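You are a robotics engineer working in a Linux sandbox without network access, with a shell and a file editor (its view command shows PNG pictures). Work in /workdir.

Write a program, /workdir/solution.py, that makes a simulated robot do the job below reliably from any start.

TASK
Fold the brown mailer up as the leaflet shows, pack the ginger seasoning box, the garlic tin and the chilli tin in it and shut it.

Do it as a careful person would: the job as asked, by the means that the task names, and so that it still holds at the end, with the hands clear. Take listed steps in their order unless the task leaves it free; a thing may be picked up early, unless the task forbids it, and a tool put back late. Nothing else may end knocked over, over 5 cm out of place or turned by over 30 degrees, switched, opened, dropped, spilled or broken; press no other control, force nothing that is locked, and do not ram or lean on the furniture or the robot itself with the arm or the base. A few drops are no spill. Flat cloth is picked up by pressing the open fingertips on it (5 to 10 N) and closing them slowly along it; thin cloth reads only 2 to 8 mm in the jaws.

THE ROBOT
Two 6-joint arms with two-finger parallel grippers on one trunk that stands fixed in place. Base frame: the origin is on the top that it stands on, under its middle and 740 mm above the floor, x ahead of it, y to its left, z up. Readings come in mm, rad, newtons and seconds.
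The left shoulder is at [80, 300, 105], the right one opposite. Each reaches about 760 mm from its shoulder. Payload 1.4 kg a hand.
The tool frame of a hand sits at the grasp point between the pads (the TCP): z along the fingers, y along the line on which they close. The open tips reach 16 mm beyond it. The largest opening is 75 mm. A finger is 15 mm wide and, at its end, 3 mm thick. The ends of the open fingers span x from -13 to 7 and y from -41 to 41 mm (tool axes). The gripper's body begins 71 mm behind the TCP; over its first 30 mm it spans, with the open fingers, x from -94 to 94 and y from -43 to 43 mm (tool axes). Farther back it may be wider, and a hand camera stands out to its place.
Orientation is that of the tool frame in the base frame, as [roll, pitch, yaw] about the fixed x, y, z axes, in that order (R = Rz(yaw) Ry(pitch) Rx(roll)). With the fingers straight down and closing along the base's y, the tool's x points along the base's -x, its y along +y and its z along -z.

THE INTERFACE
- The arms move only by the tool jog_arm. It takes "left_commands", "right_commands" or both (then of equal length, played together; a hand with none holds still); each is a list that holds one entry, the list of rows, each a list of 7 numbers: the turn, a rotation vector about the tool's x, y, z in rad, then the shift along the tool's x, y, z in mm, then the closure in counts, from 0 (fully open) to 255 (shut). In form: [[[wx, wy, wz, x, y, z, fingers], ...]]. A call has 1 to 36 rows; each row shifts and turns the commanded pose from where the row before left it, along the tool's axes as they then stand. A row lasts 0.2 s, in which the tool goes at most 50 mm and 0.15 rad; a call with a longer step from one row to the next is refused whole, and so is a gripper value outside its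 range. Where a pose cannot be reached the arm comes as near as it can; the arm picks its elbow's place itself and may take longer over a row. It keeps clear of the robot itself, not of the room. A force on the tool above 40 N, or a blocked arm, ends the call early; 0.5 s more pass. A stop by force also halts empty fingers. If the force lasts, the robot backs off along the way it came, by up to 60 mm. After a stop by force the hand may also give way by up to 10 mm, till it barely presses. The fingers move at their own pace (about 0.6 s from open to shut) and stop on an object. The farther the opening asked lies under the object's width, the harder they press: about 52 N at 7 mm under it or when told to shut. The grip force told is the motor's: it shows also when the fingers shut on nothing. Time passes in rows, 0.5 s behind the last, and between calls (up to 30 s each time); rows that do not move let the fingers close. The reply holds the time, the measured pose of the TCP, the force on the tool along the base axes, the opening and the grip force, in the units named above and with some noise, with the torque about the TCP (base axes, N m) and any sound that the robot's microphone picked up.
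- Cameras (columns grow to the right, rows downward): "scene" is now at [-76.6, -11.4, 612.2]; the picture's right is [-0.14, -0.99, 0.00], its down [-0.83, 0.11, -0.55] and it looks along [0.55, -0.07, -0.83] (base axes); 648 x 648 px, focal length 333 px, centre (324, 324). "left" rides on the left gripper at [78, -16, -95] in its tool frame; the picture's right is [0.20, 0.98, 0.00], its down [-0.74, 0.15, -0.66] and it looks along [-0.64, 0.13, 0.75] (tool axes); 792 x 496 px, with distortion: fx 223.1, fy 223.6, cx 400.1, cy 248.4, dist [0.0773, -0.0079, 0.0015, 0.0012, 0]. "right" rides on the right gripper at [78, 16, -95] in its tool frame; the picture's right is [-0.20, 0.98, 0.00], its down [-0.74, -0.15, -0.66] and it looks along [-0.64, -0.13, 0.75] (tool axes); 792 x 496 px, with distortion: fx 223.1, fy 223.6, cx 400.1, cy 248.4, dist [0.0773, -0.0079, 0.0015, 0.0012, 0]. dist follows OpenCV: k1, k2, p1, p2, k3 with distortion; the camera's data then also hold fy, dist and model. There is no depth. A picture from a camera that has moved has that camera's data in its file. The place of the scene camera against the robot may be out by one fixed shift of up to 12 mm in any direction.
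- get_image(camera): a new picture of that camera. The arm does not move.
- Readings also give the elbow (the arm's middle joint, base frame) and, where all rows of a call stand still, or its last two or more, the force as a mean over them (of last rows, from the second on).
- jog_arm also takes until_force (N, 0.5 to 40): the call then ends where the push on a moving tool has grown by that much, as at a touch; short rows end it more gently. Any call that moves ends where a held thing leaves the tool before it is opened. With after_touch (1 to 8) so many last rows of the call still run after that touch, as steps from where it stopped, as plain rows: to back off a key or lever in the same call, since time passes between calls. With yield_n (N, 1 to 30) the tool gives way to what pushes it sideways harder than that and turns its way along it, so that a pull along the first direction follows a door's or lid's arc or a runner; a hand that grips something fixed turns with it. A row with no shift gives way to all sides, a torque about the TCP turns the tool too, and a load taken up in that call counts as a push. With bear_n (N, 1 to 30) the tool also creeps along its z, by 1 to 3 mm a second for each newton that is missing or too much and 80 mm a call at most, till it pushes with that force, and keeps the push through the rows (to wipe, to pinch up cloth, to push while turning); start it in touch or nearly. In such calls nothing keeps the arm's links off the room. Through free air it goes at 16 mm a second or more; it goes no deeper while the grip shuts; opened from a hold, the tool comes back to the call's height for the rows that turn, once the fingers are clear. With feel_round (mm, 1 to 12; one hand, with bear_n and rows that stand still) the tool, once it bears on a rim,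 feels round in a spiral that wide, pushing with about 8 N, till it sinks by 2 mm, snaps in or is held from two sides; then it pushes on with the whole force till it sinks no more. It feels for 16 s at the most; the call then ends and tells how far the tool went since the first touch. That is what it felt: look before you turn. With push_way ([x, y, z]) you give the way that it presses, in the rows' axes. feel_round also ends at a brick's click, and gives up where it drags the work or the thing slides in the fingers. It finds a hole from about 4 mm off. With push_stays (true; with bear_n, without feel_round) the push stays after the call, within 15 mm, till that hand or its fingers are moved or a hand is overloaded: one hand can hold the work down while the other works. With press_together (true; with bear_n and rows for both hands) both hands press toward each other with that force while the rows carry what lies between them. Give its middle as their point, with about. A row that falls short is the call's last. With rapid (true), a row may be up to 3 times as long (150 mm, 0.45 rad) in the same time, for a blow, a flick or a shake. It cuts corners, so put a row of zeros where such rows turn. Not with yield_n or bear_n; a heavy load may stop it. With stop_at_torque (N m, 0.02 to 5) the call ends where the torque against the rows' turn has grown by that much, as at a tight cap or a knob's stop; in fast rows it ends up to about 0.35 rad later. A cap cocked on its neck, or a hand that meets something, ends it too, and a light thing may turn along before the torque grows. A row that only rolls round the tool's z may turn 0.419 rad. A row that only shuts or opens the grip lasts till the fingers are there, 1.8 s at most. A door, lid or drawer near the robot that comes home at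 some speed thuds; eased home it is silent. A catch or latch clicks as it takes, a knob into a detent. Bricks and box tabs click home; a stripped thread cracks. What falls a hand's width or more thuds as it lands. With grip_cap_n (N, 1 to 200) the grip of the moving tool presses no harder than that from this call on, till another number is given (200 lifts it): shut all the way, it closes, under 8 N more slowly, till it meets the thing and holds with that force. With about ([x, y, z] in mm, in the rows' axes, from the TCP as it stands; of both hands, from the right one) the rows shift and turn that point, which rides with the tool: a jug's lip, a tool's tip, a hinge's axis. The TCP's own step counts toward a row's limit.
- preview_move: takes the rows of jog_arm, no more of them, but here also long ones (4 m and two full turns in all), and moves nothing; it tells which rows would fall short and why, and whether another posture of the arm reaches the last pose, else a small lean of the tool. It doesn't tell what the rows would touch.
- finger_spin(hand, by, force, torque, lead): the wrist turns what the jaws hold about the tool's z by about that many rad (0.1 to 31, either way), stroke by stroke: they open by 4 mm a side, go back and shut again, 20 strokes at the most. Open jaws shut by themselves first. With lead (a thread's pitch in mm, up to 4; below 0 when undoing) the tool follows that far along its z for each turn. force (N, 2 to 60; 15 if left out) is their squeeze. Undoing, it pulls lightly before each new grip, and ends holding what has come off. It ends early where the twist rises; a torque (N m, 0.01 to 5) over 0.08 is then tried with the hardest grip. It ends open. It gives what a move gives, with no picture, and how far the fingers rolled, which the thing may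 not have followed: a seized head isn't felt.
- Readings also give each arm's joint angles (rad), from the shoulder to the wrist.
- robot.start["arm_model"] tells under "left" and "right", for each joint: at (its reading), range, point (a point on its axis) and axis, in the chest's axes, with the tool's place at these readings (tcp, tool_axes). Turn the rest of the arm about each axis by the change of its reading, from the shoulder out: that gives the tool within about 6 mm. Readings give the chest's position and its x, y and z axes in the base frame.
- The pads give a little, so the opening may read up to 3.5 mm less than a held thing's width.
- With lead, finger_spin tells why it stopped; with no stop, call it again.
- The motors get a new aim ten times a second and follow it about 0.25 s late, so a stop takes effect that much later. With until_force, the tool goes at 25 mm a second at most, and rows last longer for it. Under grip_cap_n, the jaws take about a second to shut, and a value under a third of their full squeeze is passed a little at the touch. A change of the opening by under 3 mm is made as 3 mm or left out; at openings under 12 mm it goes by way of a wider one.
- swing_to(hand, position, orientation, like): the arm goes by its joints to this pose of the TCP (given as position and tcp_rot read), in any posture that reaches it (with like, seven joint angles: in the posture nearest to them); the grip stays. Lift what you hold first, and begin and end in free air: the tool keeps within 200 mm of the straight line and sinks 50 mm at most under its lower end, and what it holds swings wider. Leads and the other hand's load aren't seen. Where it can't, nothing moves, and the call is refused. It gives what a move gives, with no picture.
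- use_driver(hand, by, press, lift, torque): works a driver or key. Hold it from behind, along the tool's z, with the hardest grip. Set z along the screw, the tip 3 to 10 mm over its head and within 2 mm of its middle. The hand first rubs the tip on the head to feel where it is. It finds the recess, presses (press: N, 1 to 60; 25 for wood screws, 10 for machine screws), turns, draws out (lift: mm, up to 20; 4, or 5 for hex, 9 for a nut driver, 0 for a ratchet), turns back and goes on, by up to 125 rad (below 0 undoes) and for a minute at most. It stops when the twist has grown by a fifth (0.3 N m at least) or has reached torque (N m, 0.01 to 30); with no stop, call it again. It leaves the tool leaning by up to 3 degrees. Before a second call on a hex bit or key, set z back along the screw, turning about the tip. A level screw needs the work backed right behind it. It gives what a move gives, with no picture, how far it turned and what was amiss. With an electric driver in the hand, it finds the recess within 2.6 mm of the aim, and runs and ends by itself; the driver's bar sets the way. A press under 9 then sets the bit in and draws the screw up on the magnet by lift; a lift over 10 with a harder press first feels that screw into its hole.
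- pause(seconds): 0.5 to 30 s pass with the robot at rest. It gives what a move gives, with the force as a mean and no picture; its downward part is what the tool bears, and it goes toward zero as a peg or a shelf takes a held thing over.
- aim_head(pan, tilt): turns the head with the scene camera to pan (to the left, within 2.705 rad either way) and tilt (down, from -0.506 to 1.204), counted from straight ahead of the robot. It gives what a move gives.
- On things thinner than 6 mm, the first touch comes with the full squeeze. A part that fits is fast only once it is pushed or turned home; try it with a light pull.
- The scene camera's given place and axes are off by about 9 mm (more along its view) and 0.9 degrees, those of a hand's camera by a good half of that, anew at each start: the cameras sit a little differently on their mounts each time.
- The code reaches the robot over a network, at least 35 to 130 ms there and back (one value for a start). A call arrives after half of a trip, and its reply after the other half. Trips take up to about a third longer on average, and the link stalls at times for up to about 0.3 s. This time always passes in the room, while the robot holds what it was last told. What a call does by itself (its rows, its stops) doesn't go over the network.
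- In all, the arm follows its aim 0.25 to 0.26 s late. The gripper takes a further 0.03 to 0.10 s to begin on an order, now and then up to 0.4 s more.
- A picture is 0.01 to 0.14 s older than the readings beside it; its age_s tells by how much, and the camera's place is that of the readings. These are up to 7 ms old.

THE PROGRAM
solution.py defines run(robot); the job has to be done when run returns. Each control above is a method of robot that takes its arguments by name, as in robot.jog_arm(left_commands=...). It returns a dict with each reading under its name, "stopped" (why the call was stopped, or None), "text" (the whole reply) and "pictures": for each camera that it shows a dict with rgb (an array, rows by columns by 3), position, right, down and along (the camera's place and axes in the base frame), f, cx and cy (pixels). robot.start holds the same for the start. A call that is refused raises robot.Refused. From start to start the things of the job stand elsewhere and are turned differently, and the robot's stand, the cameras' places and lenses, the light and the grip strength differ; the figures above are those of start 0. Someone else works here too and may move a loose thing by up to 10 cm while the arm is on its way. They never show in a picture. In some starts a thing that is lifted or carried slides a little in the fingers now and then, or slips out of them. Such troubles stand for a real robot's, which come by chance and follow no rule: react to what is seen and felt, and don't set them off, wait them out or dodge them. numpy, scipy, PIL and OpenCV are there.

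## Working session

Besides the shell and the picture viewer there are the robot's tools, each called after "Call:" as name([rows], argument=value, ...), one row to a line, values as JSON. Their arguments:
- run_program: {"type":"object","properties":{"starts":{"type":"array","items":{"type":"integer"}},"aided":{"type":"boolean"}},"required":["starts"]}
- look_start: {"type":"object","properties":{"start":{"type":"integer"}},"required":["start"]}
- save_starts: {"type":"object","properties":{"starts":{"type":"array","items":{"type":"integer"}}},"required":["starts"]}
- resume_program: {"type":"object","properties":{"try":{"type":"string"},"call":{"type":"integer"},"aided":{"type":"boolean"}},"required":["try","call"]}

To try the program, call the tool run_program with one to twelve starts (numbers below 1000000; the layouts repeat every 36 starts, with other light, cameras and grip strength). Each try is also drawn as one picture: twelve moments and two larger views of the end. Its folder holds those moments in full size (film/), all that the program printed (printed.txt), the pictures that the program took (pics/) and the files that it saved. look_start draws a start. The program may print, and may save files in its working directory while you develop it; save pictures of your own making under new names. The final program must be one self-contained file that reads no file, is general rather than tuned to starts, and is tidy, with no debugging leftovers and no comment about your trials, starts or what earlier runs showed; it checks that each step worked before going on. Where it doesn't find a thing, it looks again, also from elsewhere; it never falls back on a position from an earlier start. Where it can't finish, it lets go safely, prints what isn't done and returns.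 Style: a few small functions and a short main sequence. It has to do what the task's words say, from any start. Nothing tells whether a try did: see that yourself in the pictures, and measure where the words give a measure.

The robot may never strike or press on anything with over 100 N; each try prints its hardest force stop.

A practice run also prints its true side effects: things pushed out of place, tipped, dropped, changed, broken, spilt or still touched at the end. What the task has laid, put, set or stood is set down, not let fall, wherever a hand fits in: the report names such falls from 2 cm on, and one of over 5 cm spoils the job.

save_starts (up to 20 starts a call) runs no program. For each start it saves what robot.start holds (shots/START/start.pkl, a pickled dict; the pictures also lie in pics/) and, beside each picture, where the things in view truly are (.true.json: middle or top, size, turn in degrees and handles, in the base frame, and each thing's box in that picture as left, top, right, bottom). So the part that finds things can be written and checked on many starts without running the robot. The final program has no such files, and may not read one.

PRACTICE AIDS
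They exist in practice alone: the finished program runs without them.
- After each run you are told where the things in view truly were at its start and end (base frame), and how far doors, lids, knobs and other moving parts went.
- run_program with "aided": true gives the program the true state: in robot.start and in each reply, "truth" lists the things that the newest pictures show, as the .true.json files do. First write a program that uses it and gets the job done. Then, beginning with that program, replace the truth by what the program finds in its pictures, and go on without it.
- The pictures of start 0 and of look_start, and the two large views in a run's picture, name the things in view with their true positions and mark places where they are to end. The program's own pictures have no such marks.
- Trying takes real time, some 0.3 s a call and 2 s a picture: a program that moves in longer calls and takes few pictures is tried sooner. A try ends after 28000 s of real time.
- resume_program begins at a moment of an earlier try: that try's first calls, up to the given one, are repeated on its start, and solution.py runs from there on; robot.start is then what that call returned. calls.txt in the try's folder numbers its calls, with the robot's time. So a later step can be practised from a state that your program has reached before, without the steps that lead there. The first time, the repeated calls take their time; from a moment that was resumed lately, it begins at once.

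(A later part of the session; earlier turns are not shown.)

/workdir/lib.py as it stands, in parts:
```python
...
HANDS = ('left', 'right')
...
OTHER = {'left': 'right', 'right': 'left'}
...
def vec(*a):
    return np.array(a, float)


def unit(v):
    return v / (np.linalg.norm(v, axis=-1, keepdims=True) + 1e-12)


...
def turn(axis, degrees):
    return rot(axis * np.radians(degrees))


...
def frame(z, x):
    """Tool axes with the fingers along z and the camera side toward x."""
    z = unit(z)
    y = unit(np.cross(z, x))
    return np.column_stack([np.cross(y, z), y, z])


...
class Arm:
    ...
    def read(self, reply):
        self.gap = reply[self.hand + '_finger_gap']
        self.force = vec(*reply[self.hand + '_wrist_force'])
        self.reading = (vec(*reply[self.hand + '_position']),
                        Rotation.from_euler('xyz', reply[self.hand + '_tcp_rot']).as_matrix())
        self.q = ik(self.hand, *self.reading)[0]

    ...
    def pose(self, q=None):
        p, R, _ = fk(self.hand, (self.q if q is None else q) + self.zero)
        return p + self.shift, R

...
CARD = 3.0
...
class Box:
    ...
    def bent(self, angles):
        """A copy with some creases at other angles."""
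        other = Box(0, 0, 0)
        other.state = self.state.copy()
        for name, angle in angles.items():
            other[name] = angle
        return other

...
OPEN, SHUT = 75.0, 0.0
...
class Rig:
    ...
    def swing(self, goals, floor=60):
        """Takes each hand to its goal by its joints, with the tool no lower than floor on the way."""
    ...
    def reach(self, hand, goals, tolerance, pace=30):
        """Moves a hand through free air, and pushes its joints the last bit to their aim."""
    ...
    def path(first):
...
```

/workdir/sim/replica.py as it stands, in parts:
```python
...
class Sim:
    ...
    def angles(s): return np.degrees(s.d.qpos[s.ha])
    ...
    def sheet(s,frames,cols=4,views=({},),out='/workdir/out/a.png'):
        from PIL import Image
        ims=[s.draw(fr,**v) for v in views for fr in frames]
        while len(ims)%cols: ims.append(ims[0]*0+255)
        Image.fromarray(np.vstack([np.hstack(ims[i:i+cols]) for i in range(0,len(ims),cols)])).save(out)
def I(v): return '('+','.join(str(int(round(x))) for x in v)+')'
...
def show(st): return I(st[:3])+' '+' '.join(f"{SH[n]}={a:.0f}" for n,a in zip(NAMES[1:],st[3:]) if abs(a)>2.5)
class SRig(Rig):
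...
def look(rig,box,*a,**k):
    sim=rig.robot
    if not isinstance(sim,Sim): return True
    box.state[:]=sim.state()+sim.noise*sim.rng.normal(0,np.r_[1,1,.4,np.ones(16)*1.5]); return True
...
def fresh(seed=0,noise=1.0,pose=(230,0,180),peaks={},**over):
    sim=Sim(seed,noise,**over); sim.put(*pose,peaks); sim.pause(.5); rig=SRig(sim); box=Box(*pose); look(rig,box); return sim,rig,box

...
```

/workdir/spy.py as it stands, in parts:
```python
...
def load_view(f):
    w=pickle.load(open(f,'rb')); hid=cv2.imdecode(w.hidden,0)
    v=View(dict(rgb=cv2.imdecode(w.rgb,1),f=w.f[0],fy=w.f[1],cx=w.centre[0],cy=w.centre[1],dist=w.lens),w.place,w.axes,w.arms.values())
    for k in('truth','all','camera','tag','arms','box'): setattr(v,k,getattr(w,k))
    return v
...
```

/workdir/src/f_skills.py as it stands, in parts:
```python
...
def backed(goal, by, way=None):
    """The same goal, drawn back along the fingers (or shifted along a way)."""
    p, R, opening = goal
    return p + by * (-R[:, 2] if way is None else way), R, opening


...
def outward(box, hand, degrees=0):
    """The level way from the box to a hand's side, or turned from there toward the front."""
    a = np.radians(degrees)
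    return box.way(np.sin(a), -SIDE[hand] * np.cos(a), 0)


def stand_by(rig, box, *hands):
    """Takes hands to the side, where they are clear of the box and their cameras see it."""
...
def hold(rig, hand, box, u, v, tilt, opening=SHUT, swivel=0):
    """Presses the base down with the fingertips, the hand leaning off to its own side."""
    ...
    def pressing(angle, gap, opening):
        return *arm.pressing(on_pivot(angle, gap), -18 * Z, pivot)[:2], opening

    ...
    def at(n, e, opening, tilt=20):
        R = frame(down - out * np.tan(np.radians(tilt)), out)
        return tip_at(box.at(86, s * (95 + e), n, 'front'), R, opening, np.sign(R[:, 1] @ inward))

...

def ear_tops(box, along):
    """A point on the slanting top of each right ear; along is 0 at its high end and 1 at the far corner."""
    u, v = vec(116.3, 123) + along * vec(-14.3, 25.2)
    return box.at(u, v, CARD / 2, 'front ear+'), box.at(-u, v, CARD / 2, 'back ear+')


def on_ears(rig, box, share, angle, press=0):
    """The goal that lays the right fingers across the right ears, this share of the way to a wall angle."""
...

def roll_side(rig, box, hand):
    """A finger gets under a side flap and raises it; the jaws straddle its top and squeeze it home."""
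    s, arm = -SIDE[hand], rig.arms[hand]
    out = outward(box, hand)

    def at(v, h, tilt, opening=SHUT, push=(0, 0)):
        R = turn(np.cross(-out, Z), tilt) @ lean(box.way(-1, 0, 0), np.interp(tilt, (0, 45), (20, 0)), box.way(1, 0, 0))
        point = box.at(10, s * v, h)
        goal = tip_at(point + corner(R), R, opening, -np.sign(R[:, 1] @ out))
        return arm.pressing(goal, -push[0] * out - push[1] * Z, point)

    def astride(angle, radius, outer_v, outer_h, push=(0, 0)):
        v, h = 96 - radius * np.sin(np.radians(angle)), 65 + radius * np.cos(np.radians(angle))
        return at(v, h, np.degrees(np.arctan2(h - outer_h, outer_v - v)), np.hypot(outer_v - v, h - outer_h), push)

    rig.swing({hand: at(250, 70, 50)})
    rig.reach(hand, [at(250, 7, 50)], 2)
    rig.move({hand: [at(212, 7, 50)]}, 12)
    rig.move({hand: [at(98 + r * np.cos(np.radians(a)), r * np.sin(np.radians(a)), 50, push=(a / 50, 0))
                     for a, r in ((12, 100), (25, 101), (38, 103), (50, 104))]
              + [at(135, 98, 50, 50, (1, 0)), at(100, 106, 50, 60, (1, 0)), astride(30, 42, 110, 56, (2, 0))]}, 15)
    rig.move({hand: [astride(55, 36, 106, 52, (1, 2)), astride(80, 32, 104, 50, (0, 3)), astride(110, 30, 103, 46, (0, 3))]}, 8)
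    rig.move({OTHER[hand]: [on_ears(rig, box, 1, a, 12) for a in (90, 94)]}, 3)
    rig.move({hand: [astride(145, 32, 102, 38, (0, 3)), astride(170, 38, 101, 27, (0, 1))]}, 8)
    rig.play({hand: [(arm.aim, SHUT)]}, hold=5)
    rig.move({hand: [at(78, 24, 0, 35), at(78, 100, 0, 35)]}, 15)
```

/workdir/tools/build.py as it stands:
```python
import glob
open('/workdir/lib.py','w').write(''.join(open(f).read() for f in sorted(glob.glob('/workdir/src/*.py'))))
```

```bash
cd /workdir; python3 tools/v.py -c 250 250 430 400 -k 3 -n 2 -o n 30_20:233,239,241,245
```

```text
(no output)
```

View /workdir/out/a.png

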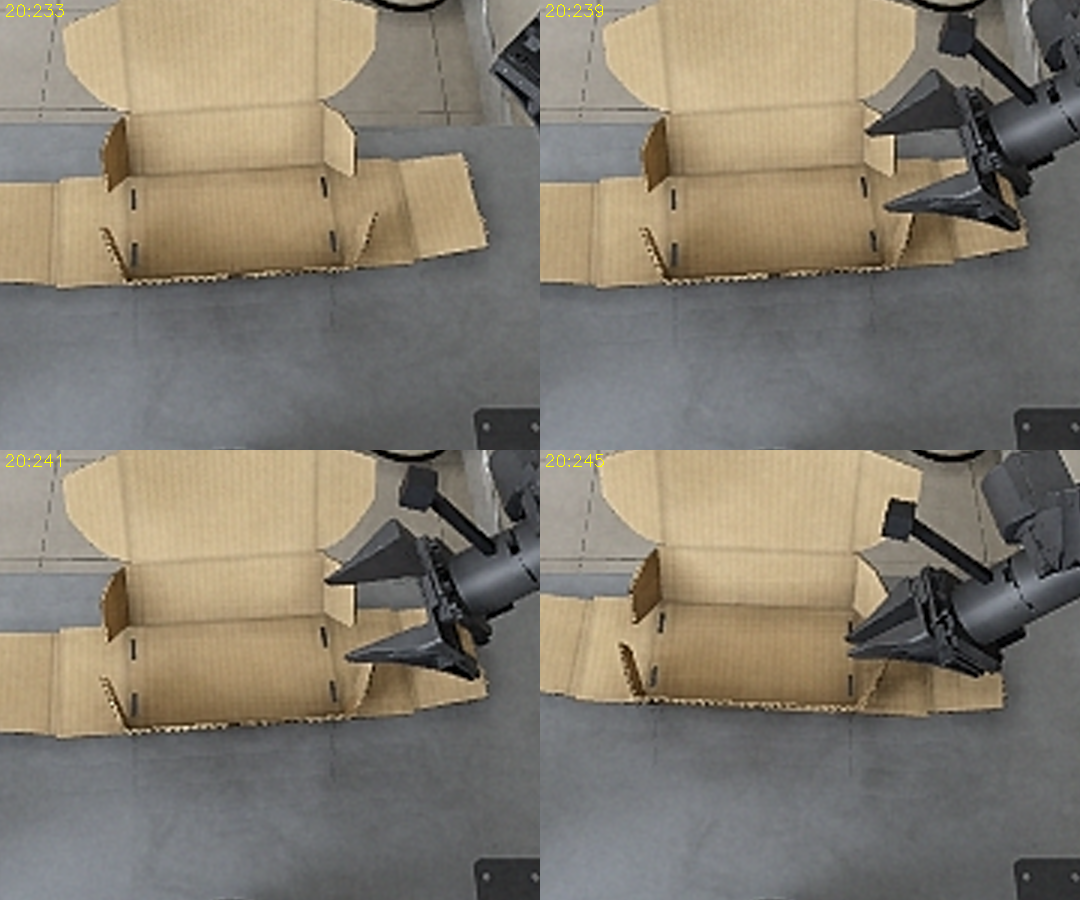

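```bash
cd /workdir; python3 tools/v.py -k 1.3 -n 1 -g 0.6 -o n 30_20:246,247
```

```text
(no output)
```

View /workdir/out/a.png

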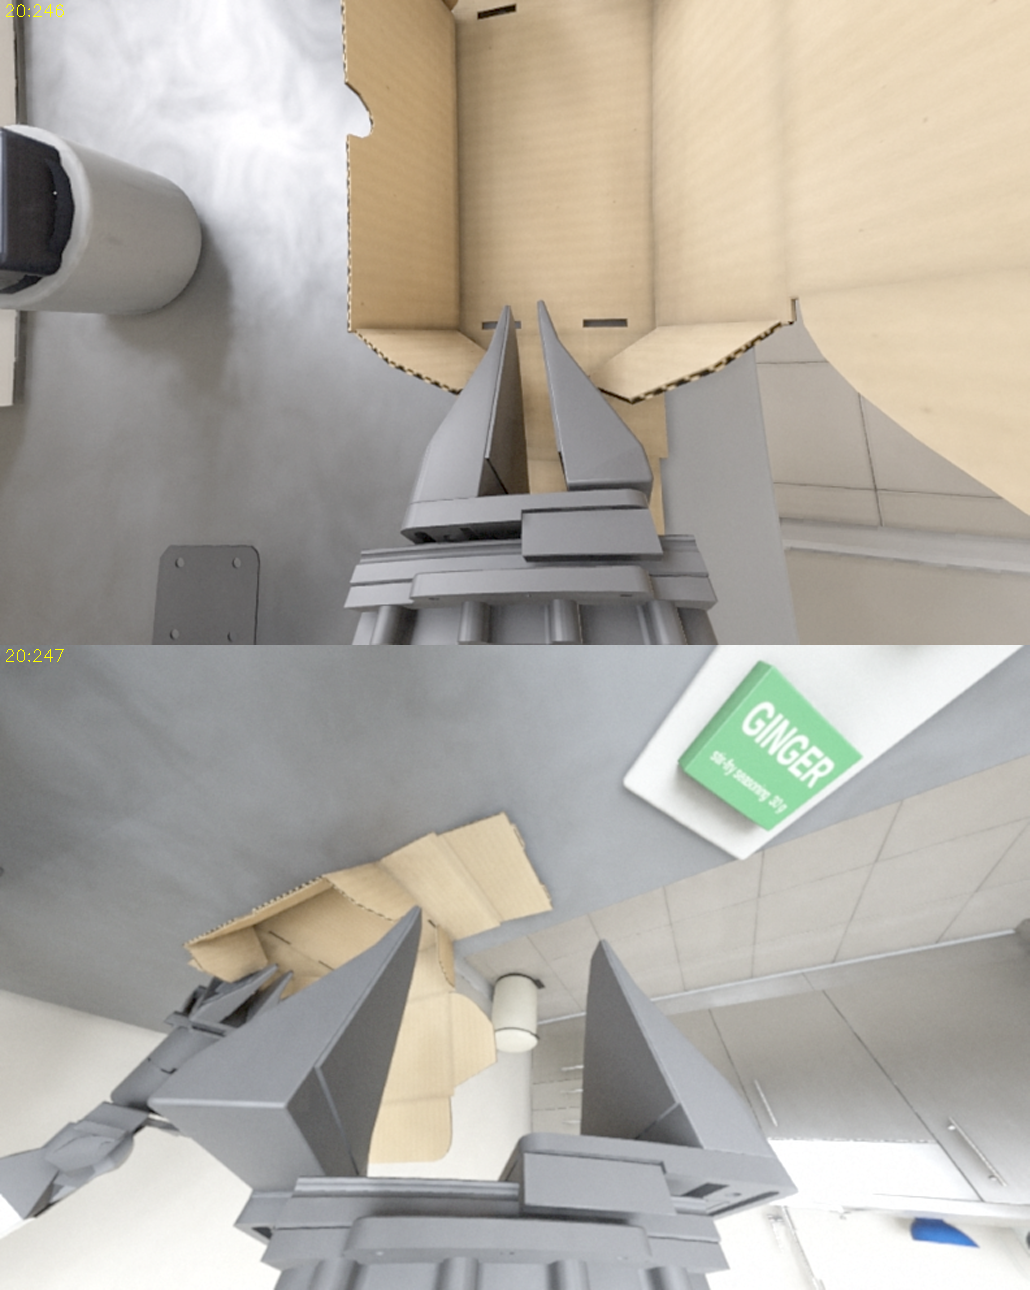

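```bash
cd /workdir; cat > /tmp/pad.py <<'E'
import sys,os; sys.path.insert(0,'/workdir'); os.chdir('/tmp/x')
from spy import *
v=load_view('/workdir/runs/030_start20/v/0247.pkl'); a=v.arms['left']; p,R=a.pose()
K=np.array([[v.f[0],0,v.centre[0]],[0,v.f[1],v.centre[1]],[0,0,1]])
def bp(px,y):
    px=(vec(px[0],px[1]-645)+.5)/1.3-.5
    n=cv2.undistortPointsIter(px[None,None],K,np.array(v.lens,float),None,None,(3,100,1e-9))[0,0]
    d=R.T@(v.axes.T@vec(*n,1)); o=R.T@(v.place-p); return o+d*(y-o[1])/d[1]
for px in[(416,906),(420,912),(421,935),(415,960),(405,1000),(385,1075),(372,1150),(368,1175),(316,1068),(358,1175),(286,1106)]: print(px,bp(px,-37.5))
print()
for px in[(603,940),(596,950),(590,1000),(585,1060),(582,1135),(678,1103),(645,1143)]: print(px,bp(px,37.5))
E
python3 /tmp/pad.py
```

```text
(416, 906) [ 11.  -37.5   8. ]
(420, 912) [  5.3 -37.5  13.4]
(421, 935) [ -6.3 -37.5  14.1]
(415, 960) [-11.8 -37.5   4.1]
(405, 1000) [-19.6 -37.5 -10.9]
(385, 1075) [-31.3 -37.5 -34.9]
(372, 1150) [-51.  -37.5 -50.7]
(368, 1175) [-58.1 -37.5 -55.7]
(316, 1068) [ 15.1 -37.5 -58.9]
(358, 1175) [-44.2 -37.5 -59.3]
(286, 1106) [ 17.1 -37.5 -66.4]

(603, 940) [ 8.5 37.5 11. ]
(596, 950) [ 1.8 37.5 12.9]
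(590, 1000) [-13.8  37.5  -2.6]
(585, 1060) [-30.2  37.5 -21.4]
(582, 1135) [-46.1  37.5 -43.6]
(678, 1103) [ 11.8  37.5 -57.3]
(645, 1143) [ -5.9  37.5 -59.5]
```

```bash
cd /workdir
python3 - <<'E'
import re
s=open('/workdir/src/f_skills.py').read()
a=s.index('def ear_tops'); b=s.index('def roll_side')
s=s[:a]+'''def on_ears(rig, box, front, back, press, lift=0):
    """The goal that lays the right fingers across the tops of the right ears, at these wall angles."""
    state, out = box.bent({'front': front, 'back': back}), outward(box, 'right')
    a, b = (state.at(s * 109, 136, CARD / 2, ear) for s, ear in ((1, 'front ear+'), (-1, 'back ear+')))
    a, b = a - out * ((a - b) @ out) / 2, b + out * ((a - b) @ out) / 2
    span = min(np.linalg.norm(a - b), OPEN + 12)
    across = unit(a - b - lift * Z)
    R = turn(across, 50 * np.sign(np.cross(across, Z) @ out)) @ frame(np.cross(across, out) * -np.sign(np.cross(across, out)[2]), -out)
    middle = a - across * span / 2
    goal = middle - R @ vec(-19, 0, -8), R, max(span - 12, 0)
    return rig.arms['right'].pressing(goal, -press * Z, a if lift else middle)


def hold_ears(rig, box, angle):
    """The right fingers bear on the right ears and draw one wall upright, then the other."""
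    front, back = box['front'], box['back']
    first = on_ears(rig, box, front, back, 0, 14)
    rig.swing({'right': backed(first, 60, Z)}, 130)
    rig.reach('right', [backed(first, 8, Z)], 2)
    rig.move({'right': [first] + [on_ears(rig, box, a, back, 5, 14) for a in np.linspace(front, angle, 4)]}, 5)
    rig.move({'right': [on_ears(rig, box, angle, a, 11) for a in np.linspace(back, angle, 4)]}, 4)


'''+s[b:]
s=s.replace("on_ears(rig, box, 1, a, 12) for a in (90, 94)","on_ears(rig, box, a, a, 12) for a in (90, 94)")
open('/workdir/src/f_skills.py','w').write(s)
E
python3 tools/build.py; cat > /tmp/t6.py <<'E'
import sys,time; sys.path.insert(0,'/workdir/sim')
from replica import *
from multiprocessing import Pool
def stepwise(rig):
    mv=SRig.move
    def move(paths,pace=30,**k):
        (h,gs),=paths.items()
        for x in gs: r=mv(rig,{h:[x]},pace,**k)
        return r
    rig.move=move
def one(a):
    F,B,E,seed=a; seed=int(seed); one_=len(sys.argv)>1
    P={'front':F,'back':B,'inner+':50,'inner-':50}; P.update({w+' ear'+s:E for w in('front','back') for s in '+-'})
    sim,rig,box=fresh(seed,float(seed>0),(271,-25,180),P,edge=385); rig.loud=None
    stand_by(rig,box,*HANDS); look(rig,box); rig.loud=one_ or None; s0=show(sim.state()); n0=len(sim.film)
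    if one_: stepwise(rig)
    hold_ears(rig,box,86); s1=show(sim.state()); n1=len(sim.film)
    roll_side(rig,box,'left')
    if one_: sim.sheet([*np.linspace(n0+20,n1,8).astype(int),*np.linspace(n1+55,len(sim.film)-1,4).astype(int)],views=[dict(az=240,el=20,span=350,centre=(271,-40,90))])
    st=sim.state(); return f"{a} {'LATCH' if sim.latched else 'no   '} F{sim.fmax:.0f} {s0[12:24]} > {s1[:50]} -> {show(st)[:75]}"
if len(sys.argv)>1: print(one(tuple(map(float,sys.argv[1:5]))))
else:
    for r in Pool().map(one,[(F,B,E,s) for F,B,E in((135,135,155),(125,112,130),(115,112,150)) for s in range(4)]): print(r)
E
time python3 /tmp/t6.py
```

```text
(135, 135, 155, 0) no    F41 ) fr=69 ba=6 > (268,-20,182) fr=75 ba=85 li=-5 fe+=81 be+=81 in+= -> (272,-15,183) fr=81 ba=83 li=-4 fe+=79 be+=73 ou+=8 in+=18 fe-=85 be-=86 ou
(135, 135, 155, 1) no    F39 ) fr=69 ba=6 > (268,-20,182) fr=75 ba=85 li=-4 fe+=81 be+=81 in+= -> (272,-17,181) fr=81 ba=85 li=-5 fe+=80 be+=75 ou+=8 in+=18 fe-=86 be-=87 ou
(135, 135, 155, 2) no    F39 ) fr=69 ba=6 > (269,-20,182) fr=76 ba=84 li=-4 fe+=79 be+=81 in+= -> (281,-20,181) fr=83 ba=81 li=-5 tu=-3 fe+=80 be+=76 in+=18 fe-=83 be-=83 ou
(135, 135, 155, 3) no    F33 ) fr=69 ba=6 > (267,-21,182) fr=68 ba=89 li=-5 fe+=80 be+=82 in+= -> (275,-6,176) fr=67 ba=91 li=-5 fe+=76 be+=81 ou+=15 in+=17 fe-=87 be-=89 ou
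(125, 112, 130, 0) no    F33 ) fr=63 ba=5 > (268,-21,182) fr=61 ba=93 li=-5 fe+=68 be+=66 in+= -> (279,-7,181) fr=57 ba=86 li=-5 fe+=68 be+=68 ou+=18 in+=17 fe-=88 be-=89 ou
(125, 112, 130, 1) no    F41 ) fr=63 ba=4 > (269,-21,182) fr=61 ba=93 li=-5 fe+=68 be+=65 in+= -> (273,-14,183) fr=59 ba=90 li=-8 fe+=61 be+=74 ou+=11 in+=17 fe-=85 be-=89 o
(125, 112, 130, 2) no    F16 ) fr=63 ba=5 > (270,-22,182) fr=60 ba=92 li=-4 fe+=67 be+=66 in+= -> (218,-80,201) fr=59 ba=45 fe+=64 be+=61 ou+=43 in+=17 fe-=66 be-=66 ou-=27 
(125, 112, 130, 3) no    F36 ) fr=63 ba=5 > (267,-20,182) fr=62 ba=93 li=-5 fe+=66 be+=65 in+= -> (281,-12,179) fr=59 ba=89 li=-5 fe+=62 be+=67 ou+=10 in+=18 fe-=83 be-=88 o
(115, 112, 150, 0) no    F39 ) fr=57 ba=5 > (269,-20,182) fr=56 ba=92 li=-4 fe+=79 be+=77 in+= -> (272,0,184) fr=55 ba=67 li=-4 fe+=71 be+=74 ou+=17 in+=18 fe-=88 be-=89 ou-
(115, 112, 150, 1) no    F40 ) fr=57 ba=4 > (269,-20,182) fr=55 ba=92 li=-5 fe+=80 be+=76 in+= -> (283,-12,177) fr=55 ba=91 fe+=76 be+=81 ou+=15 in+=17 fe-=88 be-=90 ou-=88 
(115, 112, 150, 2) no    F42 ) fr=57 ba=5 > (270,-20,182) fr=56 ba=92 li=-3 fe+=77 be+=77 in+= -> (297,-16,176) fr=59 ba=92 li=-14 tu=-4 fe+=69 be+=74 in+=17 wi+=-6 fe-=113 
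(115, 112, 150, 3) no    F39 ) fr=57 ba=5 > (267,-20,182) fr=56 ba=92 li=-4 fe+=77 be+=77 in+= -> (277,-4,182) fr=56 ba=89 fe+=76 be+=76 ou+=17 in+=17 fe-=88 be-=89 ou-=88 t
real	0m53.881s
user	1m44.021s
sys	0m0.165s
```

```bash
cd /workdir; python3 /tmp/t6.py 125 112 130 0 | head -16 | cut -c1-150
```

```text
43  R(267,-106,130) e(0,0,0) F(0,0,0) g74  | (271,-25,180) fr=63 ba=50 fe+=66 be+=66 in+=18 fe-=66 be-=66 in-=18 
50  R(267,-106,79) e(0,0,0) F(0,0,0) g74  | (271,-25,180) fr=63 ba=50 fe+=66 be+=66 in+=18 fe-=66 be-=66 in-=18 
55  R(267,-105,73) e(0,1,3) F(0,-1,2) g74  | (271,-25,180) fr=63 ba=50 fe+=67 be+=66 in+=18 fe-=66 be-=66 in-=18 
62  R(268,-105,72) e(1,5,11) F(0,-2,8) g74  | (271,-25,180) fr=64 ba=47 fe+=67 be+=66 in+=18 fe-=66 be-=66 in-=18 
67  R(278,-105,72) e(2,4,11) F(2,-1,7) g74  | (271,-25,180) fr=73 ba=46 fe+=67 be+=66 in+=18 fe-=66 be-=66 in-=18 
73  R(288,-106,71) e(4,4,11) F(2,-1,7) g74  | (271,-25,180) fr=82 ba=47 fe+=68 be+=66 in+=18 fe-=66 be-=66 in-=18 
80  R(295,-106,69) e(6,3,11) F(2,0,7) g72  | (270,-26,181) fr=90 ba=47 fe+=69 be+=66 in+=18 fe-=66 be-=66 in-=18 
100  R(301,-108,59) e(13,7,20) F(3,-2,13) g72  | (269,-26,182) fr=92 ba=47 fe+=68 be+=65 in+=18 fe-=66 be-=66 in-=18 
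105  R(291,-107,58) e(10,7,20) F(-1,-4,14) g59  | (269,-24,182) fr=64 ba=62 li=-4 fe+=68 be+=64 in+=18 fe-=66 be-=66 in-=18 
110  R(279,-106,58) e(5,9,20) F(1,-3,14) g45  | (268,-22,183) fr=63 ba=79 li=-5 fe+=68 be+=64 in+=18 fe-=66 be-=66 ou-=3 in-=18 
121  R(270,-106,55) e(1,9,20) F(-2,-1,12) g33  | (268,-21,183) fr=61 ba=93 li=-5 fe+=68 be+=65 in+=18 fe-=66 be-=66 in-=18 
136  L(261,225,70) e(0,0,0) F(0,0,0) g0  | (268,-21,182) fr=61 ba=93 li=-6 fe+=68 be+=65 in+=18 fe-=66 be-=66 in-=18 
144  L(261,225,7) e(0,0,0) F(0,0,0) g0  | (268,-21,182) fr=61 ba=93 li=-6 fe+=68 be+=65 in+=18 fe-=66 be-=66 in-=18 
151  L(262,188,7) e(1,1,0) F(0,2,0) g0  | (268,-21,182) fr=61 ba=93 li=-7 fe+=67 be+=65 in+=18 fe-=66 be-=66 to-=8 in-=21 
156  L(262,172,20) e(1,1,-1) F(0,2,0) g0  | (267,-20,182) fr=61 ba=92 li=-8 fe+=67 be+=65 in+=18 fe-=66 be-=66 to-=17 in-=28 
161  L(262,165,42) e(1,1,-1) F(0,2,0) g0  | (267,-17,182) fr=61 ba=91 li=-7 fe+=67 be+=64 ou+=4 in+=18 fe-=66 be-=66 ou-=5 to-=18 in-=29 
```

View /workdir/out/a.png

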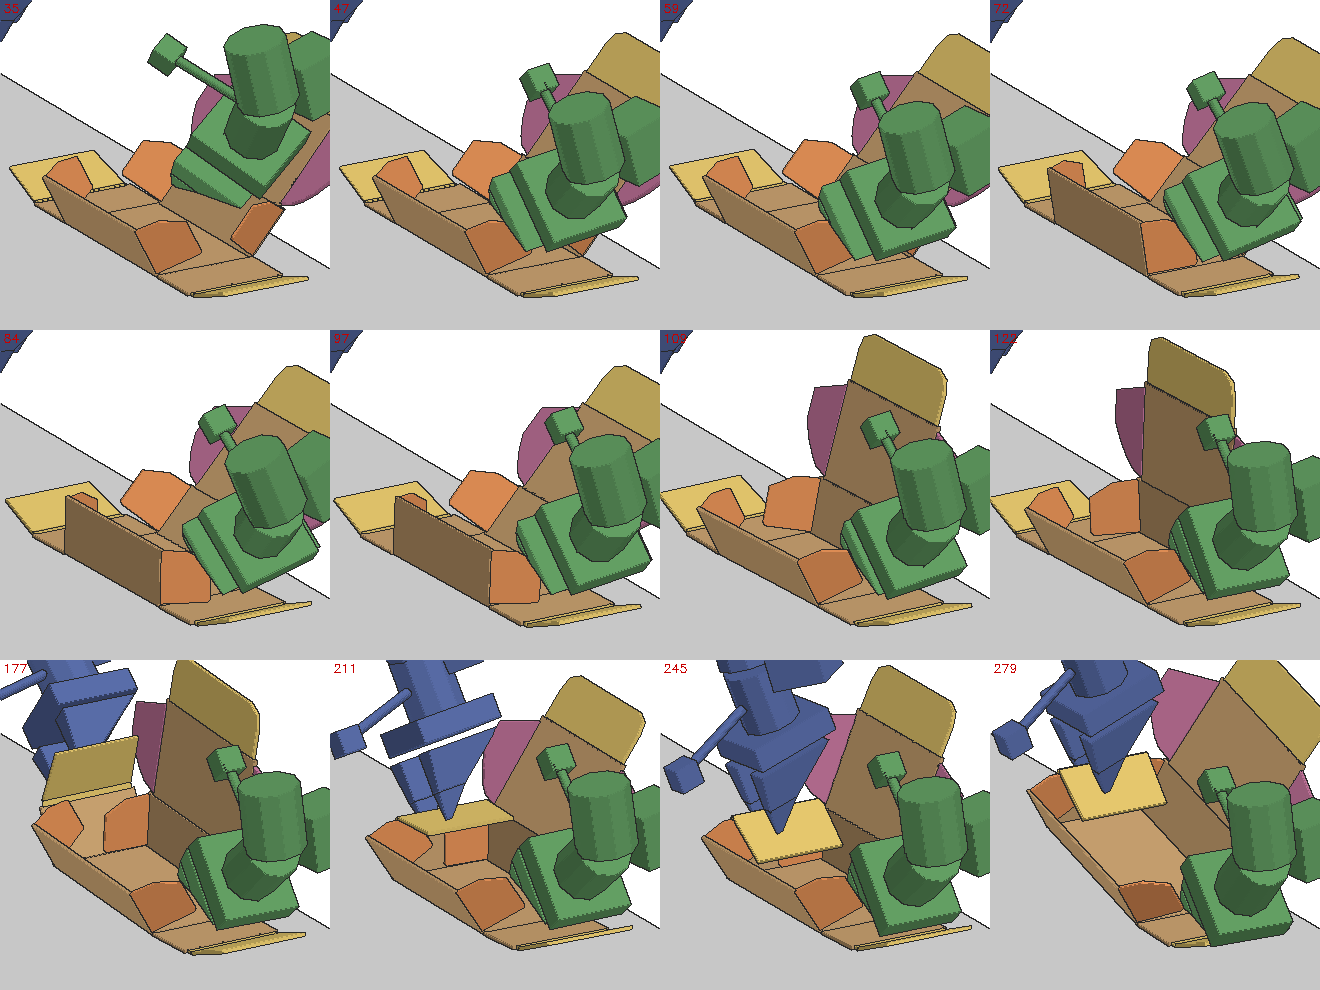

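```bash
cd /workdir; cat >> sim/replica.py <<'E'
def contacts(sim,hand='right'):
    """contacts of a hand: panel, flat place on it, place in the tool frame, force"""
    d,m=sim.d,sim.m; b=d.body(hand); R=b.xmat.reshape(3,3); w=np.zeros(6); o={}
    for i,c in enumerate(d.contact):
        n=[m.geom(g).name for g in c.geom]; k=[x.startswith(hand) for x in n]
        if sum(k)!=1: continue
        mujoco.mj_contactForce(m,d,i,w); j=k.index(False); pb=d.body(m.geom(c.geom[j]).bodyid[0])
        if w[0]>.2: o.setdefault((n[j],n[1-j][-4:]),[]).append((w[0],pb.xmat.reshape(3,3).T@(c.pos-pb.xpos)*1e3,R.T@(c.pos-b.xpos)*1e3))
    return ' '.join(f"{k[0]}/{k[1]}:{I(max(v,key=lambda a:a[0])[1][:2])}t{I(max(v,key=lambda a:a[0])[2])}N{sum(a[0] for a in v):.0f}" for k,v in o.items())
E
sed -i "s/for x in gs: r=mv(rig,{h:\[x\]},pace,\*\*k)/for x in gs: r=mv(rig,{h:[x]},pace,**k); print('     ',contacts(rig.robot,h))/" /tmp/t6.py; python3 /tmp/t6.py 125 112 130 0 | head -22 | cut -c1-130
```

```text
43  R(267,-106,130) e(0,0,0) F(0,0,0) g74  | (271,-25,180) fr=63 ba=50 fe+=66 be+=66 in+=18 fe-=66 be-=66 in-=18 
50  R(267,-106,79) e(0,0,0) F(0,0,0) g74  | (271,-25,180) fr=63 ba=50 fe+=66 be+=66 in+=18 fe-=66 be-=66 in-=18 
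      
55  R(267,-105,73) e(0,1,3) F(0,-1,2) g74  | (271,-25,180) fr=63 ba=50 fe+=67 be+=66 in+=18 fe-=66 be-=66 in-=18 
      front ear+/tipb:(111,132)t(-19,-47,-5)N2
62  R(268,-105,72) e(1,5,11) F(0,-2,8) g74  | (271,-25,180) fr=64 ba=47 fe+=67 be+=66 in+=18 fe-=66 be-=66 in-=18 
      front ear+/tipb:(111,132)t(-19,-47,-5)N8
67  R(278,-105,72) e(2,4,11) F(2,-1,7) g74  | (271,-25,180) fr=73 ba=46 fe+=67 be+=66 in+=18 fe-=66 be-=66 in-=18 
      front ear+/tipb:(111,132)t(-19,-47,-5)N7
73  R(288,-106,71) e(4,4,11) F(2,-1,7) g74  | (271,-25,180) fr=82 ba=47 fe+=68 be+=66 in+=18 fe-=66 be-=66 in-=18 
      front ear+/tipb:(111,132)t(-19,-47,-5)N7
80  R(295,-106,69) e(6,3,11) F(2,0,7) g72  | (270,-26,181) fr=90 ba=47 fe+=69 be+=66 in+=18 fe-=66 be-=66 in-=18 
      front ear+/tipb:(111,132)t(-19,-46,-5)N7
100  R(301,-108,59) e(13,7,20) F(3,-2,13) g72  | (269,-26,182) fr=92 ba=47 fe+=68 be+=65 in+=18 fe-=66 be-=66 in-=18 
      back ear+/tipa:(-108,137)t(-18,36,-4)N8 front ear+/tipb:(110,134)t(-19,-46,-5)N6
105  R(291,-107,58) e(10,7,20) F(-1,-4,14) g59  | (269,-24,182) fr=64 ba=62 li=-4 fe+=68 be+=64 in+=18 fe-=66 be-=66 in-=18 
      back ear+/tipa:(-108,137)t(-18,30,-4)N13
110  R(279,-106,58) e(5,9,20) F(1,-3,14) g45  | (268,-22,183) fr=63 ba=79 li=-5 fe+=68 be+=64 in+=18 fe-=66 be-=66 ou-=3 in-=18 
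      back ear+/tipa:(-113,129)t(-15,31,-1)N10 front ear+/tipb:(91,148)t(-20,-33,-7)N4
121  R(270,-106,55) e(1,9,20) F(-2,-1,12) g33  | (268,-21,183) fr=61 ba=93 li=-5 fe+=68 be+=65 in+=18 fe-=66 be-=66 in-=18 
      back ear+/tipa:(-113,129)t(-15,25,-1)N9 front ear+/tipb:(91,148)t(-20,-27,-7)N2
136  L(261,225,70) e(0,0,0) F(0,0,0) g0  | (268,-21,182) fr=61 ba=93 li=-6 fe+=68 be+=65 in+=18 fe-=66 be-=66 in-=18 
```

```bash
cd /workdir; python3 - <<'E'
s=open('/workdir/src/f_skills.py').read()
s=s.replace("a, b = (state.at(s * 109, 136, CARD / 2, ear) for s, ear in ((1, 'front ear+'), (-1, 'back ear+')))","a, b = state.at(117, 118, CARD / 2, 'front ear+'), state.at(-113, 129, CARD / 2, 'back ear+')")
s=s.replace("R @ vec(-19, 0, -8), R, max(span - 12, 0)","R @ vec(-19, 0, -5), R, max(span - 10, 0)").replace("OPEN + 12)","OPEN + 10)")
open('/workdir/src/f_skills.py','w').write(s)
E
python3 tools/build.py; sed -i "s/for x in gs: r=mv(rig,{h:\[x\]},pace,\*\*k); print.*/for x in gs: r=mv(rig,{h:[x]},pace,**k); print('     ',contacts(rig.robot,h))/; s/hold_ears(rig,box,86)/hold_ears(rig,box,84)/; s/((135,135,155),(125,112,130),(115,112,150))/((140,140,155),(125,125,130),(120,118,150))/" /tmp/t6.py; python3 /tmp/t6.py
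```

```text
(140, 140, 155, 0) LATCH F15 ) fr=72 ba=7 > (270,-23,181) fr=81 ba=79 li=-4 fe+=79 be+=81 in+= -> (277,-20,180) fr=88 ba=85 li=-4 fe+=74 be+=80 ou+=3 in+=18 fe-=90 be-=90 ou
(140, 140, 155, 1) LATCH F17 ) fr=72 ba=7 > (270,-23,181) fr=82 ba=79 li=-4 fe+=79 be+=81 in+= -> (279,-21,181) fr=90 ba=86 li=-5 fe+=75 be+=78 in+=18 fe-=90 be-=90 ou-=89 t
(140, 140, 155, 2) LATCH F15 ) fr=72 ba=7 > (270,-23,181) fr=81 ba=78 li=-3 fe+=79 be+=81 in+= -> (276,-18,181) fr=87 ba=84 fe+=73 be+=78 ou+=3 in+=18 fe-=90 be-=90 ou-=90 t
(140, 140, 155, 3) LATCH F16 ) fr=72 ba=7 > (270,-22,181) fr=80 ba=81 li=-4 fe+=79 be+=81 in+= -> (277,-20,181) fr=88 ba=85 li=-3 fe+=73 be+=80 in+=18 fe-=90 be-=90 ou-=89 t
(125, 125, 130, 0) no    F42 ) fr=63 ba=6 > (270,-23,181) fr=74 ba=68 li=-3 fe+=64 be+=65 in+= -> (272,1,184) fr=65 ba=74 fe+=35 be+=66 ou+=18 in+=18 fe-=89 be-=89 ou-=89 to
(125, 125, 130, 1) no    F39 ) fr=63 ba=5 > (270,-23,181) fr=78 ba=66 li=-3 fe+=64 be+=65 in+= -> (274,-1,183) fr=75 ba=72 fe+=46 be+=67 ou+=19 in+=18 fe-=89 be-=89 ou-=88 t
(125, 125, 130, 2) no    F41 ) fr=63 ba=6 > (270,-23,181) fr=74 ba=68 li=-3 fe+=65 be+=66 in+= -> (270,1,183) fr=64 ba=74 fe+=39 be+=66 ou+=17 in+=18 fe-=89 be-=89 ou-=88 to
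(125, 125, 130, 3) no    F42 ) fr=63 ba=6 > (270,-23,181) fr=76 ba=70 li=-3 fe+=64 be+=65 in+= -> (270,2,185) fr=72 ba=74 fe+=38 be+=66 ou+=17 in+=18 fe-=89 be-=89 ou-=88 to
(120, 118, 150, 0) no    F40 ) fr=60 ba=5 > (270,-22,182) fr=67 ba=69 li=-3 fe+=77 be+=77 in+= -> (272,-3,183) fr=66 ba=71 fe+=60 be+=77 ou+=14 in+=18 fe-=88 be-=89 ou-=87 t
(120, 118, 150, 1) no    F48 ) fr=60 ba=5 > (270,-22,182) fr=72 ba=68 li=-4 fe+=76 be+=77 in+= -> (275,-2,184) fr=65 ba=71 fe+=62 be+=78 ou+=14 in+=18 fe-=88 be-=89 ou-=87 t
(120, 118, 150, 2) no    F42 ) fr=60 ba=5 > (271,-22,181) fr=62 ba=68 li=-3 fe+=77 be+=77 in+= -> (273,-12,182) fr=67 ba=51 fe+=61 be+=77 ou+=6 in+=18 fe-=80 be-=80 ou-=55 t
(120, 118, 150, 3) no    F44 ) fr=60 ba=5 > (270,-22,181) fr=72 ba=70 li=-3 fe+=76 be+=77 in+= -> (274,-1,183) fr=68 ba=70 fe+=60 be+=78 ou+=14 in+=18 fe-=88 be-=89 ou-=87 t
```

```bash
cd /workdir; python3 - <<'E'
s=open('/workdir/src/f_skills.py').read()
s=s.replace("    rig.move({OTHER[hand]: [on_ears(rig, box, a, a, 12) for a in (90, 94)]}, 3)\n","")
open('/workdir/src/f_skills.py','w').write(s)
E
python3 tools/build.py; cat > /tmp/t7.py <<'E'
import sys,time; sys.path.insert(0,'/workdir/sim')
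from replica import *
from multiprocessing import Pool
def one(a):
    F,B,E,seed=a; seed=int(seed); one_=len(sys.argv)>1
    P={'front':F,'back':B,'inner+':50,'inner-':50}; P.update({w+' ear'+s:E for w in('front','back') for s in '+-'})
    sim,rig,box=fresh(seed,float(seed>0),(271,-25,180),P,edge=385); rig.loud=None
    stand_by(rig,box,*HANDS); look(rig,box); rig.loud=one_ or None; s0=show(sim.state()); n0=len(sim.film)
    hold(rig,'right',box,0,55,25); s1=show(sim.state()); n1=len(sim.film)
    roll_side(rig,box,'left')
    if one_: sim.sheet([*np.linspace(n1+35,len(sim.film)-1,12).astype(int)],views=[dict(az=200,el=25,span=350,centre=(271,20,90))])
    st=sim.state(); return f"{a} {'LATCH' if sim.latched else 'no   '} F{sim.fmax:.0f} {s1[:27]} -> {show(st)[:110]}"
if len(sys.argv)>1: print(one(tuple(map(float,sys.argv[1:5]))))
else:
    for r in Pool().map(one,[(F,F,140,s) for F in(158,152,146,140) for s in range(4)]): print(r)
E
python3 /tmp/t7.py
```

```text
(158, 158, 140, 0) no    F40 (271,-25,180) fr=83 ba=79 f -> (272,-24,180) fr=76 ba=73 li=4 fe+=72 be+=72 in+=18 fe-=80 be-=79 ou-=62 to-=25 in-=62
(158, 158, 140, 1) no    F42 (271,-25,180) fr=83 ba=79 f -> (271,-25,180) fr=77 ba=74 li=5 fe+=72 be+=72 in+=18 fe-=89 be-=89 ou-=89 to-=38 in-=111
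(158, 158, 140, 2) no    F37 (271,-25,180) fr=83 ba=79 f -> (272,-24,180) fr=76 ba=73 li=5 fe+=72 be+=72 in+=18 fe-=74 be-=74 ou-=44 to-=22 in-=59
(158, 158, 140, 3) no    F37 (271,-25,180) fr=83 ba=79 f -> (271,-25,180) fr=77 ba=75 li=5 fe+=72 be+=72 in+=18 fe-=74 be-=74 ou-=41 to-=23 in-=60
(152, 152, 140, 0) no    F40 (271,-25,180) fr=79 ba=79 f -> (272,-24,180) fr=73 ba=71 li=3 fe+=72 be+=72 in+=18 fe-=80 be-=79 ou-=65 to-=24 in-=61
(152, 152, 140, 1) no    F40 (271,-25,180) fr=79 ba=79 f -> (271,-24,180) fr=74 ba=71 li=3 fe+=72 be+=72 in+=18 fe-=80 be-=79 ou-=64 to-=24 in-=62
(152, 152, 140, 2) no    F40 (271,-25,180) fr=79 ba=79 f -> (272,-23,180) fr=73 ba=71 li=4 fe+=72 be+=72 in+=18 fe-=79 be-=78 ou-=62 to-=25 in-=61
(152, 152, 140, 3) no    F39 (271,-25,180) fr=79 ba=79 f -> (272,-25,180) fr=74 ba=72 li=4 fe+=72 be+=72 in+=18 fe-=74 be-=74 ou-=44 to-=22 in-=58
(146, 146, 140, 0) no    F41 (271,-25,180) fr=76 ba=74 f -> (273,-24,180) fr=69 ba=67 fe+=72 be+=72 in+=18 fe-=79 be-=79 ou-=66 to-=23 in-=59
(146, 146, 140, 1) no    F44 (271,-25,180) fr=76 ba=74 f -> (273,-24,179) fr=70 ba=67 fe+=72 be+=72 in+=18 fe-=79 be-=78 ou-=65 to-=23 in-=61
(146, 146, 140, 2) no    F40 (271,-25,180) fr=76 ba=75 f -> (273,-23,180) fr=70 ba=67 fe+=72 be+=72 in+=18 fe-=78 be-=78 ou-=64 to-=24 in-=61
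(146, 146, 140, 3) no    F37 (271,-25,180) fr=76 ba=75 f -> (272,-25,180) fr=71 ba=68 fe+=72 be+=72 in+=18 fe-=74 be-=74 ou-=44 to-=21 in-=58
(140, 140, 140, 0) no    F42 (271,-25,180) fr=72 ba=70 f -> (274,-23,180) fr=66 ba=64 fe+=72 be+=72 in+=18 fe-=78 be-=77 ou-=66 to-=23 in-=61
(140, 140, 140, 1) no    F41 (271,-25,180) fr=72 ba=69 f -> (273,-24,179) fr=67 ba=62 fe+=72 be+=72 in+=18 fe-=78 be-=76 ou-=65 to-=23 in-=61
(140, 140, 140, 2) no    F41 (271,-25,180) fr=72 ba=70 f -> (274,-23,180) fr=66 ba=64 fe+=72 be+=72 in+=18 fe-=77 be-=76 ou-=64 to-=24 in-=61
(140, 140, 140, 3) no    F40 (271,-25,180) fr=72 ba=70 f -> (273,-24,180) fr=67 ba=64 fe+=72 be+=72 in+=18 fe-=77 be-=76 ou-=63 to-=25 in-=61
```

```bash
cd /workdir; python3 /tmp/t6.py 125 125 130 0 | head -22 | tail -19 | cut -c1-110
```

```text
55  R(248,-103,72) e(0,0,1) F(0,-1,1) g74  | (271,-25,180) fr=63 ba=59 fe+=66 be+=66 in+=18 fe-=66 be-=66 in-=
      front ear+/tipb:(116,123)t(-18,-38,-4)N1
62  R(247,-103,71) e(-1,4,9) F(-1,0,6) g74  | (271,-25,180) fr=62 ba=56 fe+=66 be+=66 in+=18 fe-=66 be-=66 in-
      front ear+/tipb:(116,123)t(-18,-38,-4)N6
67  R(255,-103,71) e(-1,4,9) F(-1,-1,5) g74  | (271,-25,180) fr=69 ba=55 fe+=66 be+=66 in+=18 fe-=66 be-=66 in
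      front ear+/tipb:(116,123)t(-18,-38,-4)N5
72  R(263,-103,71) e(-1,4,8) F(0,-1,5) g74  | (271,-25,180) fr=76 ba=55 fe+=66 be+=66 in+=18 fe-=66 be-=66 in-
      front ear+/tipb:(116,123)t(-18,-37,-4)N4
77  R(270,-103,70) e(-1,4,8) F(-1,0,5) g74  | (271,-25,180) fr=83 ba=56 fe+=66 be+=66 in+=18 fe-=66 be-=66 in-
      front ear+/tipb:(117,113)t(-16,-46,-1)N5
96  R(273,-104,63) e(4,8,19) F(-1,-4,15) g74  | (270,-25,181) fr=83 ba=54 fe+=64 be+=65 in+=18 fe-=66 be-=66 i
      back ear+/tipa:(-102,148)t(-23,43,-11)N10 front ear+/tipb:(116,123)t(-18,-39,-4)N5
100  R(273,-104,64) e(4,8,19) F(-1,-4,15) g74  | (270,-25,181) fr=82 ba=55 fe+=64 be+=65 in+=18 fe-=66 be-=66 
      back ear+/tipa:(-102,148)t(-23,43,-11)N9 front ear+/tipb:(116,123)t(-18,-39,-4)N6
105  R(271,-104,64) e(4,8,20) F(-1,-4,15) g71  | (270,-24,181) fr=81 ba=58 fe+=64 be+=65 in+=18 fe-=66 be-=66 
      back ear+/tipa:(-102,148)t(-23,41,-11)N10 front ear+/tipb:(116,123)t(-18,-39,-4)N5
111  R(265,-103,63) e(1,9,21) F(-2,-4,15) g63  | (270,-23,181) fr=75 ba=68 fe+=64 be+=66 in+=18 fe-=66 be-=66 
      back ear+/tipa:(-105,142)t(-22,43,-9)N10 front ear+/tipb:(116,123)t(-18,-39,-4)N5
126  L(261,225,70) e(0,0,0) F(0,0,0) g0  | (270,-23,182) fr=71 ba=69 fe+=64 be+=66 in+=18 fe-=66 be-=66 in-=18
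```

```bash
cd /workdir; python3 - <<'E'
s=open('/workdir/src/f_skills.py').read()
a=s.index('def on_ears'); b=s.index('def roll_side')
s=s[:a]+'''def hold_ears(rig, box, angle):
    """The right fingers bear on the tops of the right ears and draw one wall upright, then the other."""
    out = outward(box, 'right')

    def tops(front, back, along):
        state, (u, v) = box.bent({'front': front, 'back': back}), vec(116.3, 123) + along * vec(-14.3, 25.2)
        a, b = state.at(u, v, CARD / 2, 'front ear+'), state.at(-u, v, CARD / 2, 'back ear+')
        return a - out * ((a - b) @ out) / 2, b + out * ((a - b) @ out) / 2

    def on_ears(front, back, press, lift=0):
        a, b = tops(front, back, along)
        span, across = min(np.linalg.norm(a - b), OPEN + 14), unit(a - b - lift * Z)
        R = turn(across, 50) @ frame(np.cross(out, across), -out)
        middle = a - across * span / 2
        goal = middle - R @ vec(-19, 0, -5), R, max(span - 14, 0)
        return rig.arms['right'].pressing(goal, -press * Z, a if lift else middle)

    front, back = box['front'], box['back']
    along = next((k for k in np.linspace(0.2, 0.7, 11)
                  if np.linalg.norm(np.subtract(*tops(angle, back, k))) < OPEN + 10), 0.7)
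    first = on_ears(front, back, 0, 12)
    rig.swing({'right': backed(first, 60, Z)}, 130)
    rig.reach('right', [backed(first, 8, Z)], 2)
    rig.move({'right': [first] + [on_ears(a, back, 4, 12) for a in np.linspace(front, angle, 4)]}, 5)
    rig.move({'right': [on_ears(angle, a, 8) for a in np.linspace(back, angle, 4)]}, 3)


'''+s[b:]
open('/workdir/src/f_skills.py','w').write(s)
E
python3 tools/build.py;  sed -i "s/hold_ears(rig,box,84)/hold_ears(rig,box,85)/" /tmp/t6.py; python3 /tmp/t6.py
```

```text
multiprocessing.pool.RemoteTraceback: 
"""
Traceback (most recent call last):
  File "/tmp/t6.py", line 17, in one
    hold_ears(rig,box,85); s1=show(sim.state()); n1=len(sim.film)
    ~~~~~~~~~^^^^^^^^^^^^
  File "/workdir/lib.py", line 864, in hold_ears
    rig.swing({'right': backed(first, 60, Z)}, 130)
    ~~~~~~~~~^^^^^^^^^^^^^^^^^^^^^^^^^^^^^^^^^^^^^^
  File "/workdir/lib.py", line 577, in swing
    raise Failed(f'the {hand} arm cannot reach {np.round(p)}')
lib.Failed: the right arm cannot reach [ 272. -115.  114.]
"""

The above exception was the direct cause of the following exception:

Traceback (most recent call last):
  File "/tmp/t6.py", line 23, in <module>
    for r in Pool().map(one,[(F,B,E,s) for F,B,E in((140,140,155),(125,125,130),(120,118,150)) for s in range(4)]): print(r)
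             ~~~~~~~~~~^^^^^^^^^^^^^^^^^^^^^^^^^^^^^^^^^^^^^^^^^^^^^^^^^^^^^^^^^^^^^^^^^^^^^^^^^^^^^^^^^^^^^^^^^^^
lib.Failed: the right arm cannot reach [ 272. -115.  114.]
```

```bash
cd /workdir; sed -i 's/R = turn(across, 50) @ frame/R = turn(across, -50) @ frame/' src/f_skills.py; python3 tools/build.py; python3 /tmp/t6.py
```

```text
(140, 140, 155, 0) no    F34 ) fr=72 ba=7 > (270,-21,180) fr=72 ba=82 li=-4 fe+=80 be+=82 in+= -> (270,1,181) fr=73 ba=82 fe+=66 be+=65 ou+=20 in+=18 fe-=89 be-=89 ou-=88 to
(140, 140, 155, 1) LATCH F31 ) fr=72 ba=7 > (270,-21,180) fr=73 ba=82 li=-5 fe+=80 be+=81 in+= -> (273,-22,179) fr=74 ba=83 fe+=82 be+=81 in+=18 fe-=89 be-=89 ou-=88 to-=65 
(140, 140, 155, 2) no    F27 ) fr=72 ba=7 > (270,-22,180) fr=72 ba=81 li=-4 fe+=80 be+=82 in+= -> (272,-18,180) fr=73 ba=80 fe+=73 be+=76 ou+=4 in+=18 fe-=83 be-=83 ou-=46 t
(140, 140, 155, 3) no    F32 ) fr=72 ba=7 > (270,-21,180) fr=71 ba=83 li=-4 fe+=80 be+=82 in+= -> (267,4,181) fr=72 ba=82 fe+=66 be+=62 ou+=20 in+=18 fe-=89 be-=89 ou-=89 to
(125, 125, 130, 0) no    F30 ) fr=63 ba=6 > (270,-22,181) fr=63 ba=86 li=-5 fe+=65 be+=66 in+= -> (282,0,175) fr=58 ba=76 li=-3 fe+=64 be+=53 ou+=18 in+=17 fe-=88 be-=89 ou-
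(125, 125, 130, 1) no    F39 ) fr=63 ba=5 > (270,-21,181) fr=63 ba=85 li=-6 fe+=65 be+=65 in+= -> (271,3,178) fr=58 ba=75 fe+=61 be+=47 ou+=16 in+=18 fe-=88 be-=89 ou-=88 to
(125, 125, 130, 2) no    F31 ) fr=63 ba=6 > (270,-22,180) fr=60 ba=85 li=-4 fe+=64 be+=67 in+= -> (284,0,176) fr=57 ba=73 li=-5 tu=-6 fe+=54 be+=56 ou+=17 in+=18 wi+=-7 fe-=
(125, 125, 130, 3) no    F31 ) fr=63 ba=6 > (269,-21,181) fr=63 ba=87 li=-5 fe+=65 be+=66 in+= -> (269,5,181) fr=59 ba=76 li=-3 fe+=58 be+=51 ou+=13 in+=18 fe-=88 be-=89 ou-
(120, 118, 150, 0) no    F29 ) fr=60 ba=5 > (270,-22,181) fr=60 ba=87 li=-5 fe+=77 be+=77 in+= -> (277,2,177) fr=58 ba=78 fe+=74 be+=59 ou+=18 in+=18 fe-=88 be-=89 ou-=88 to
(120, 118, 150, 1) no    F48 ) fr=60 ba=5 > (270,-22,181) fr=59 ba=88 li=-5 fe+=77 be+=76 in+= -> (296,-35,171) fr=62 ba=80 li=-3 fe+=82 be+=80 in+=18 fe-=113 be-=103 ou-=92
(120, 118, 150, 2) no    F28 ) fr=60 ba=5 > (270,-21,181) fr=59 ba=86 li=-4 fe+=77 be+=77 in+= -> (275,-13,179) fr=59 ba=83 fe+=72 be+=64 ou+=4 in+=18 fe-=80 be-=85 ou-=67 t
(120, 118, 150, 3) no    F35 ) fr=60 ba=5 > (270,-21,181) fr=60 ba=90 li=-3 fe+=77 be+=77 in+= -> (270,4,179) fr=59 ba=75 fe+=79 be+=55 ou+=18 in+=18 fe-=88 be-=89 ou-=88 to
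```

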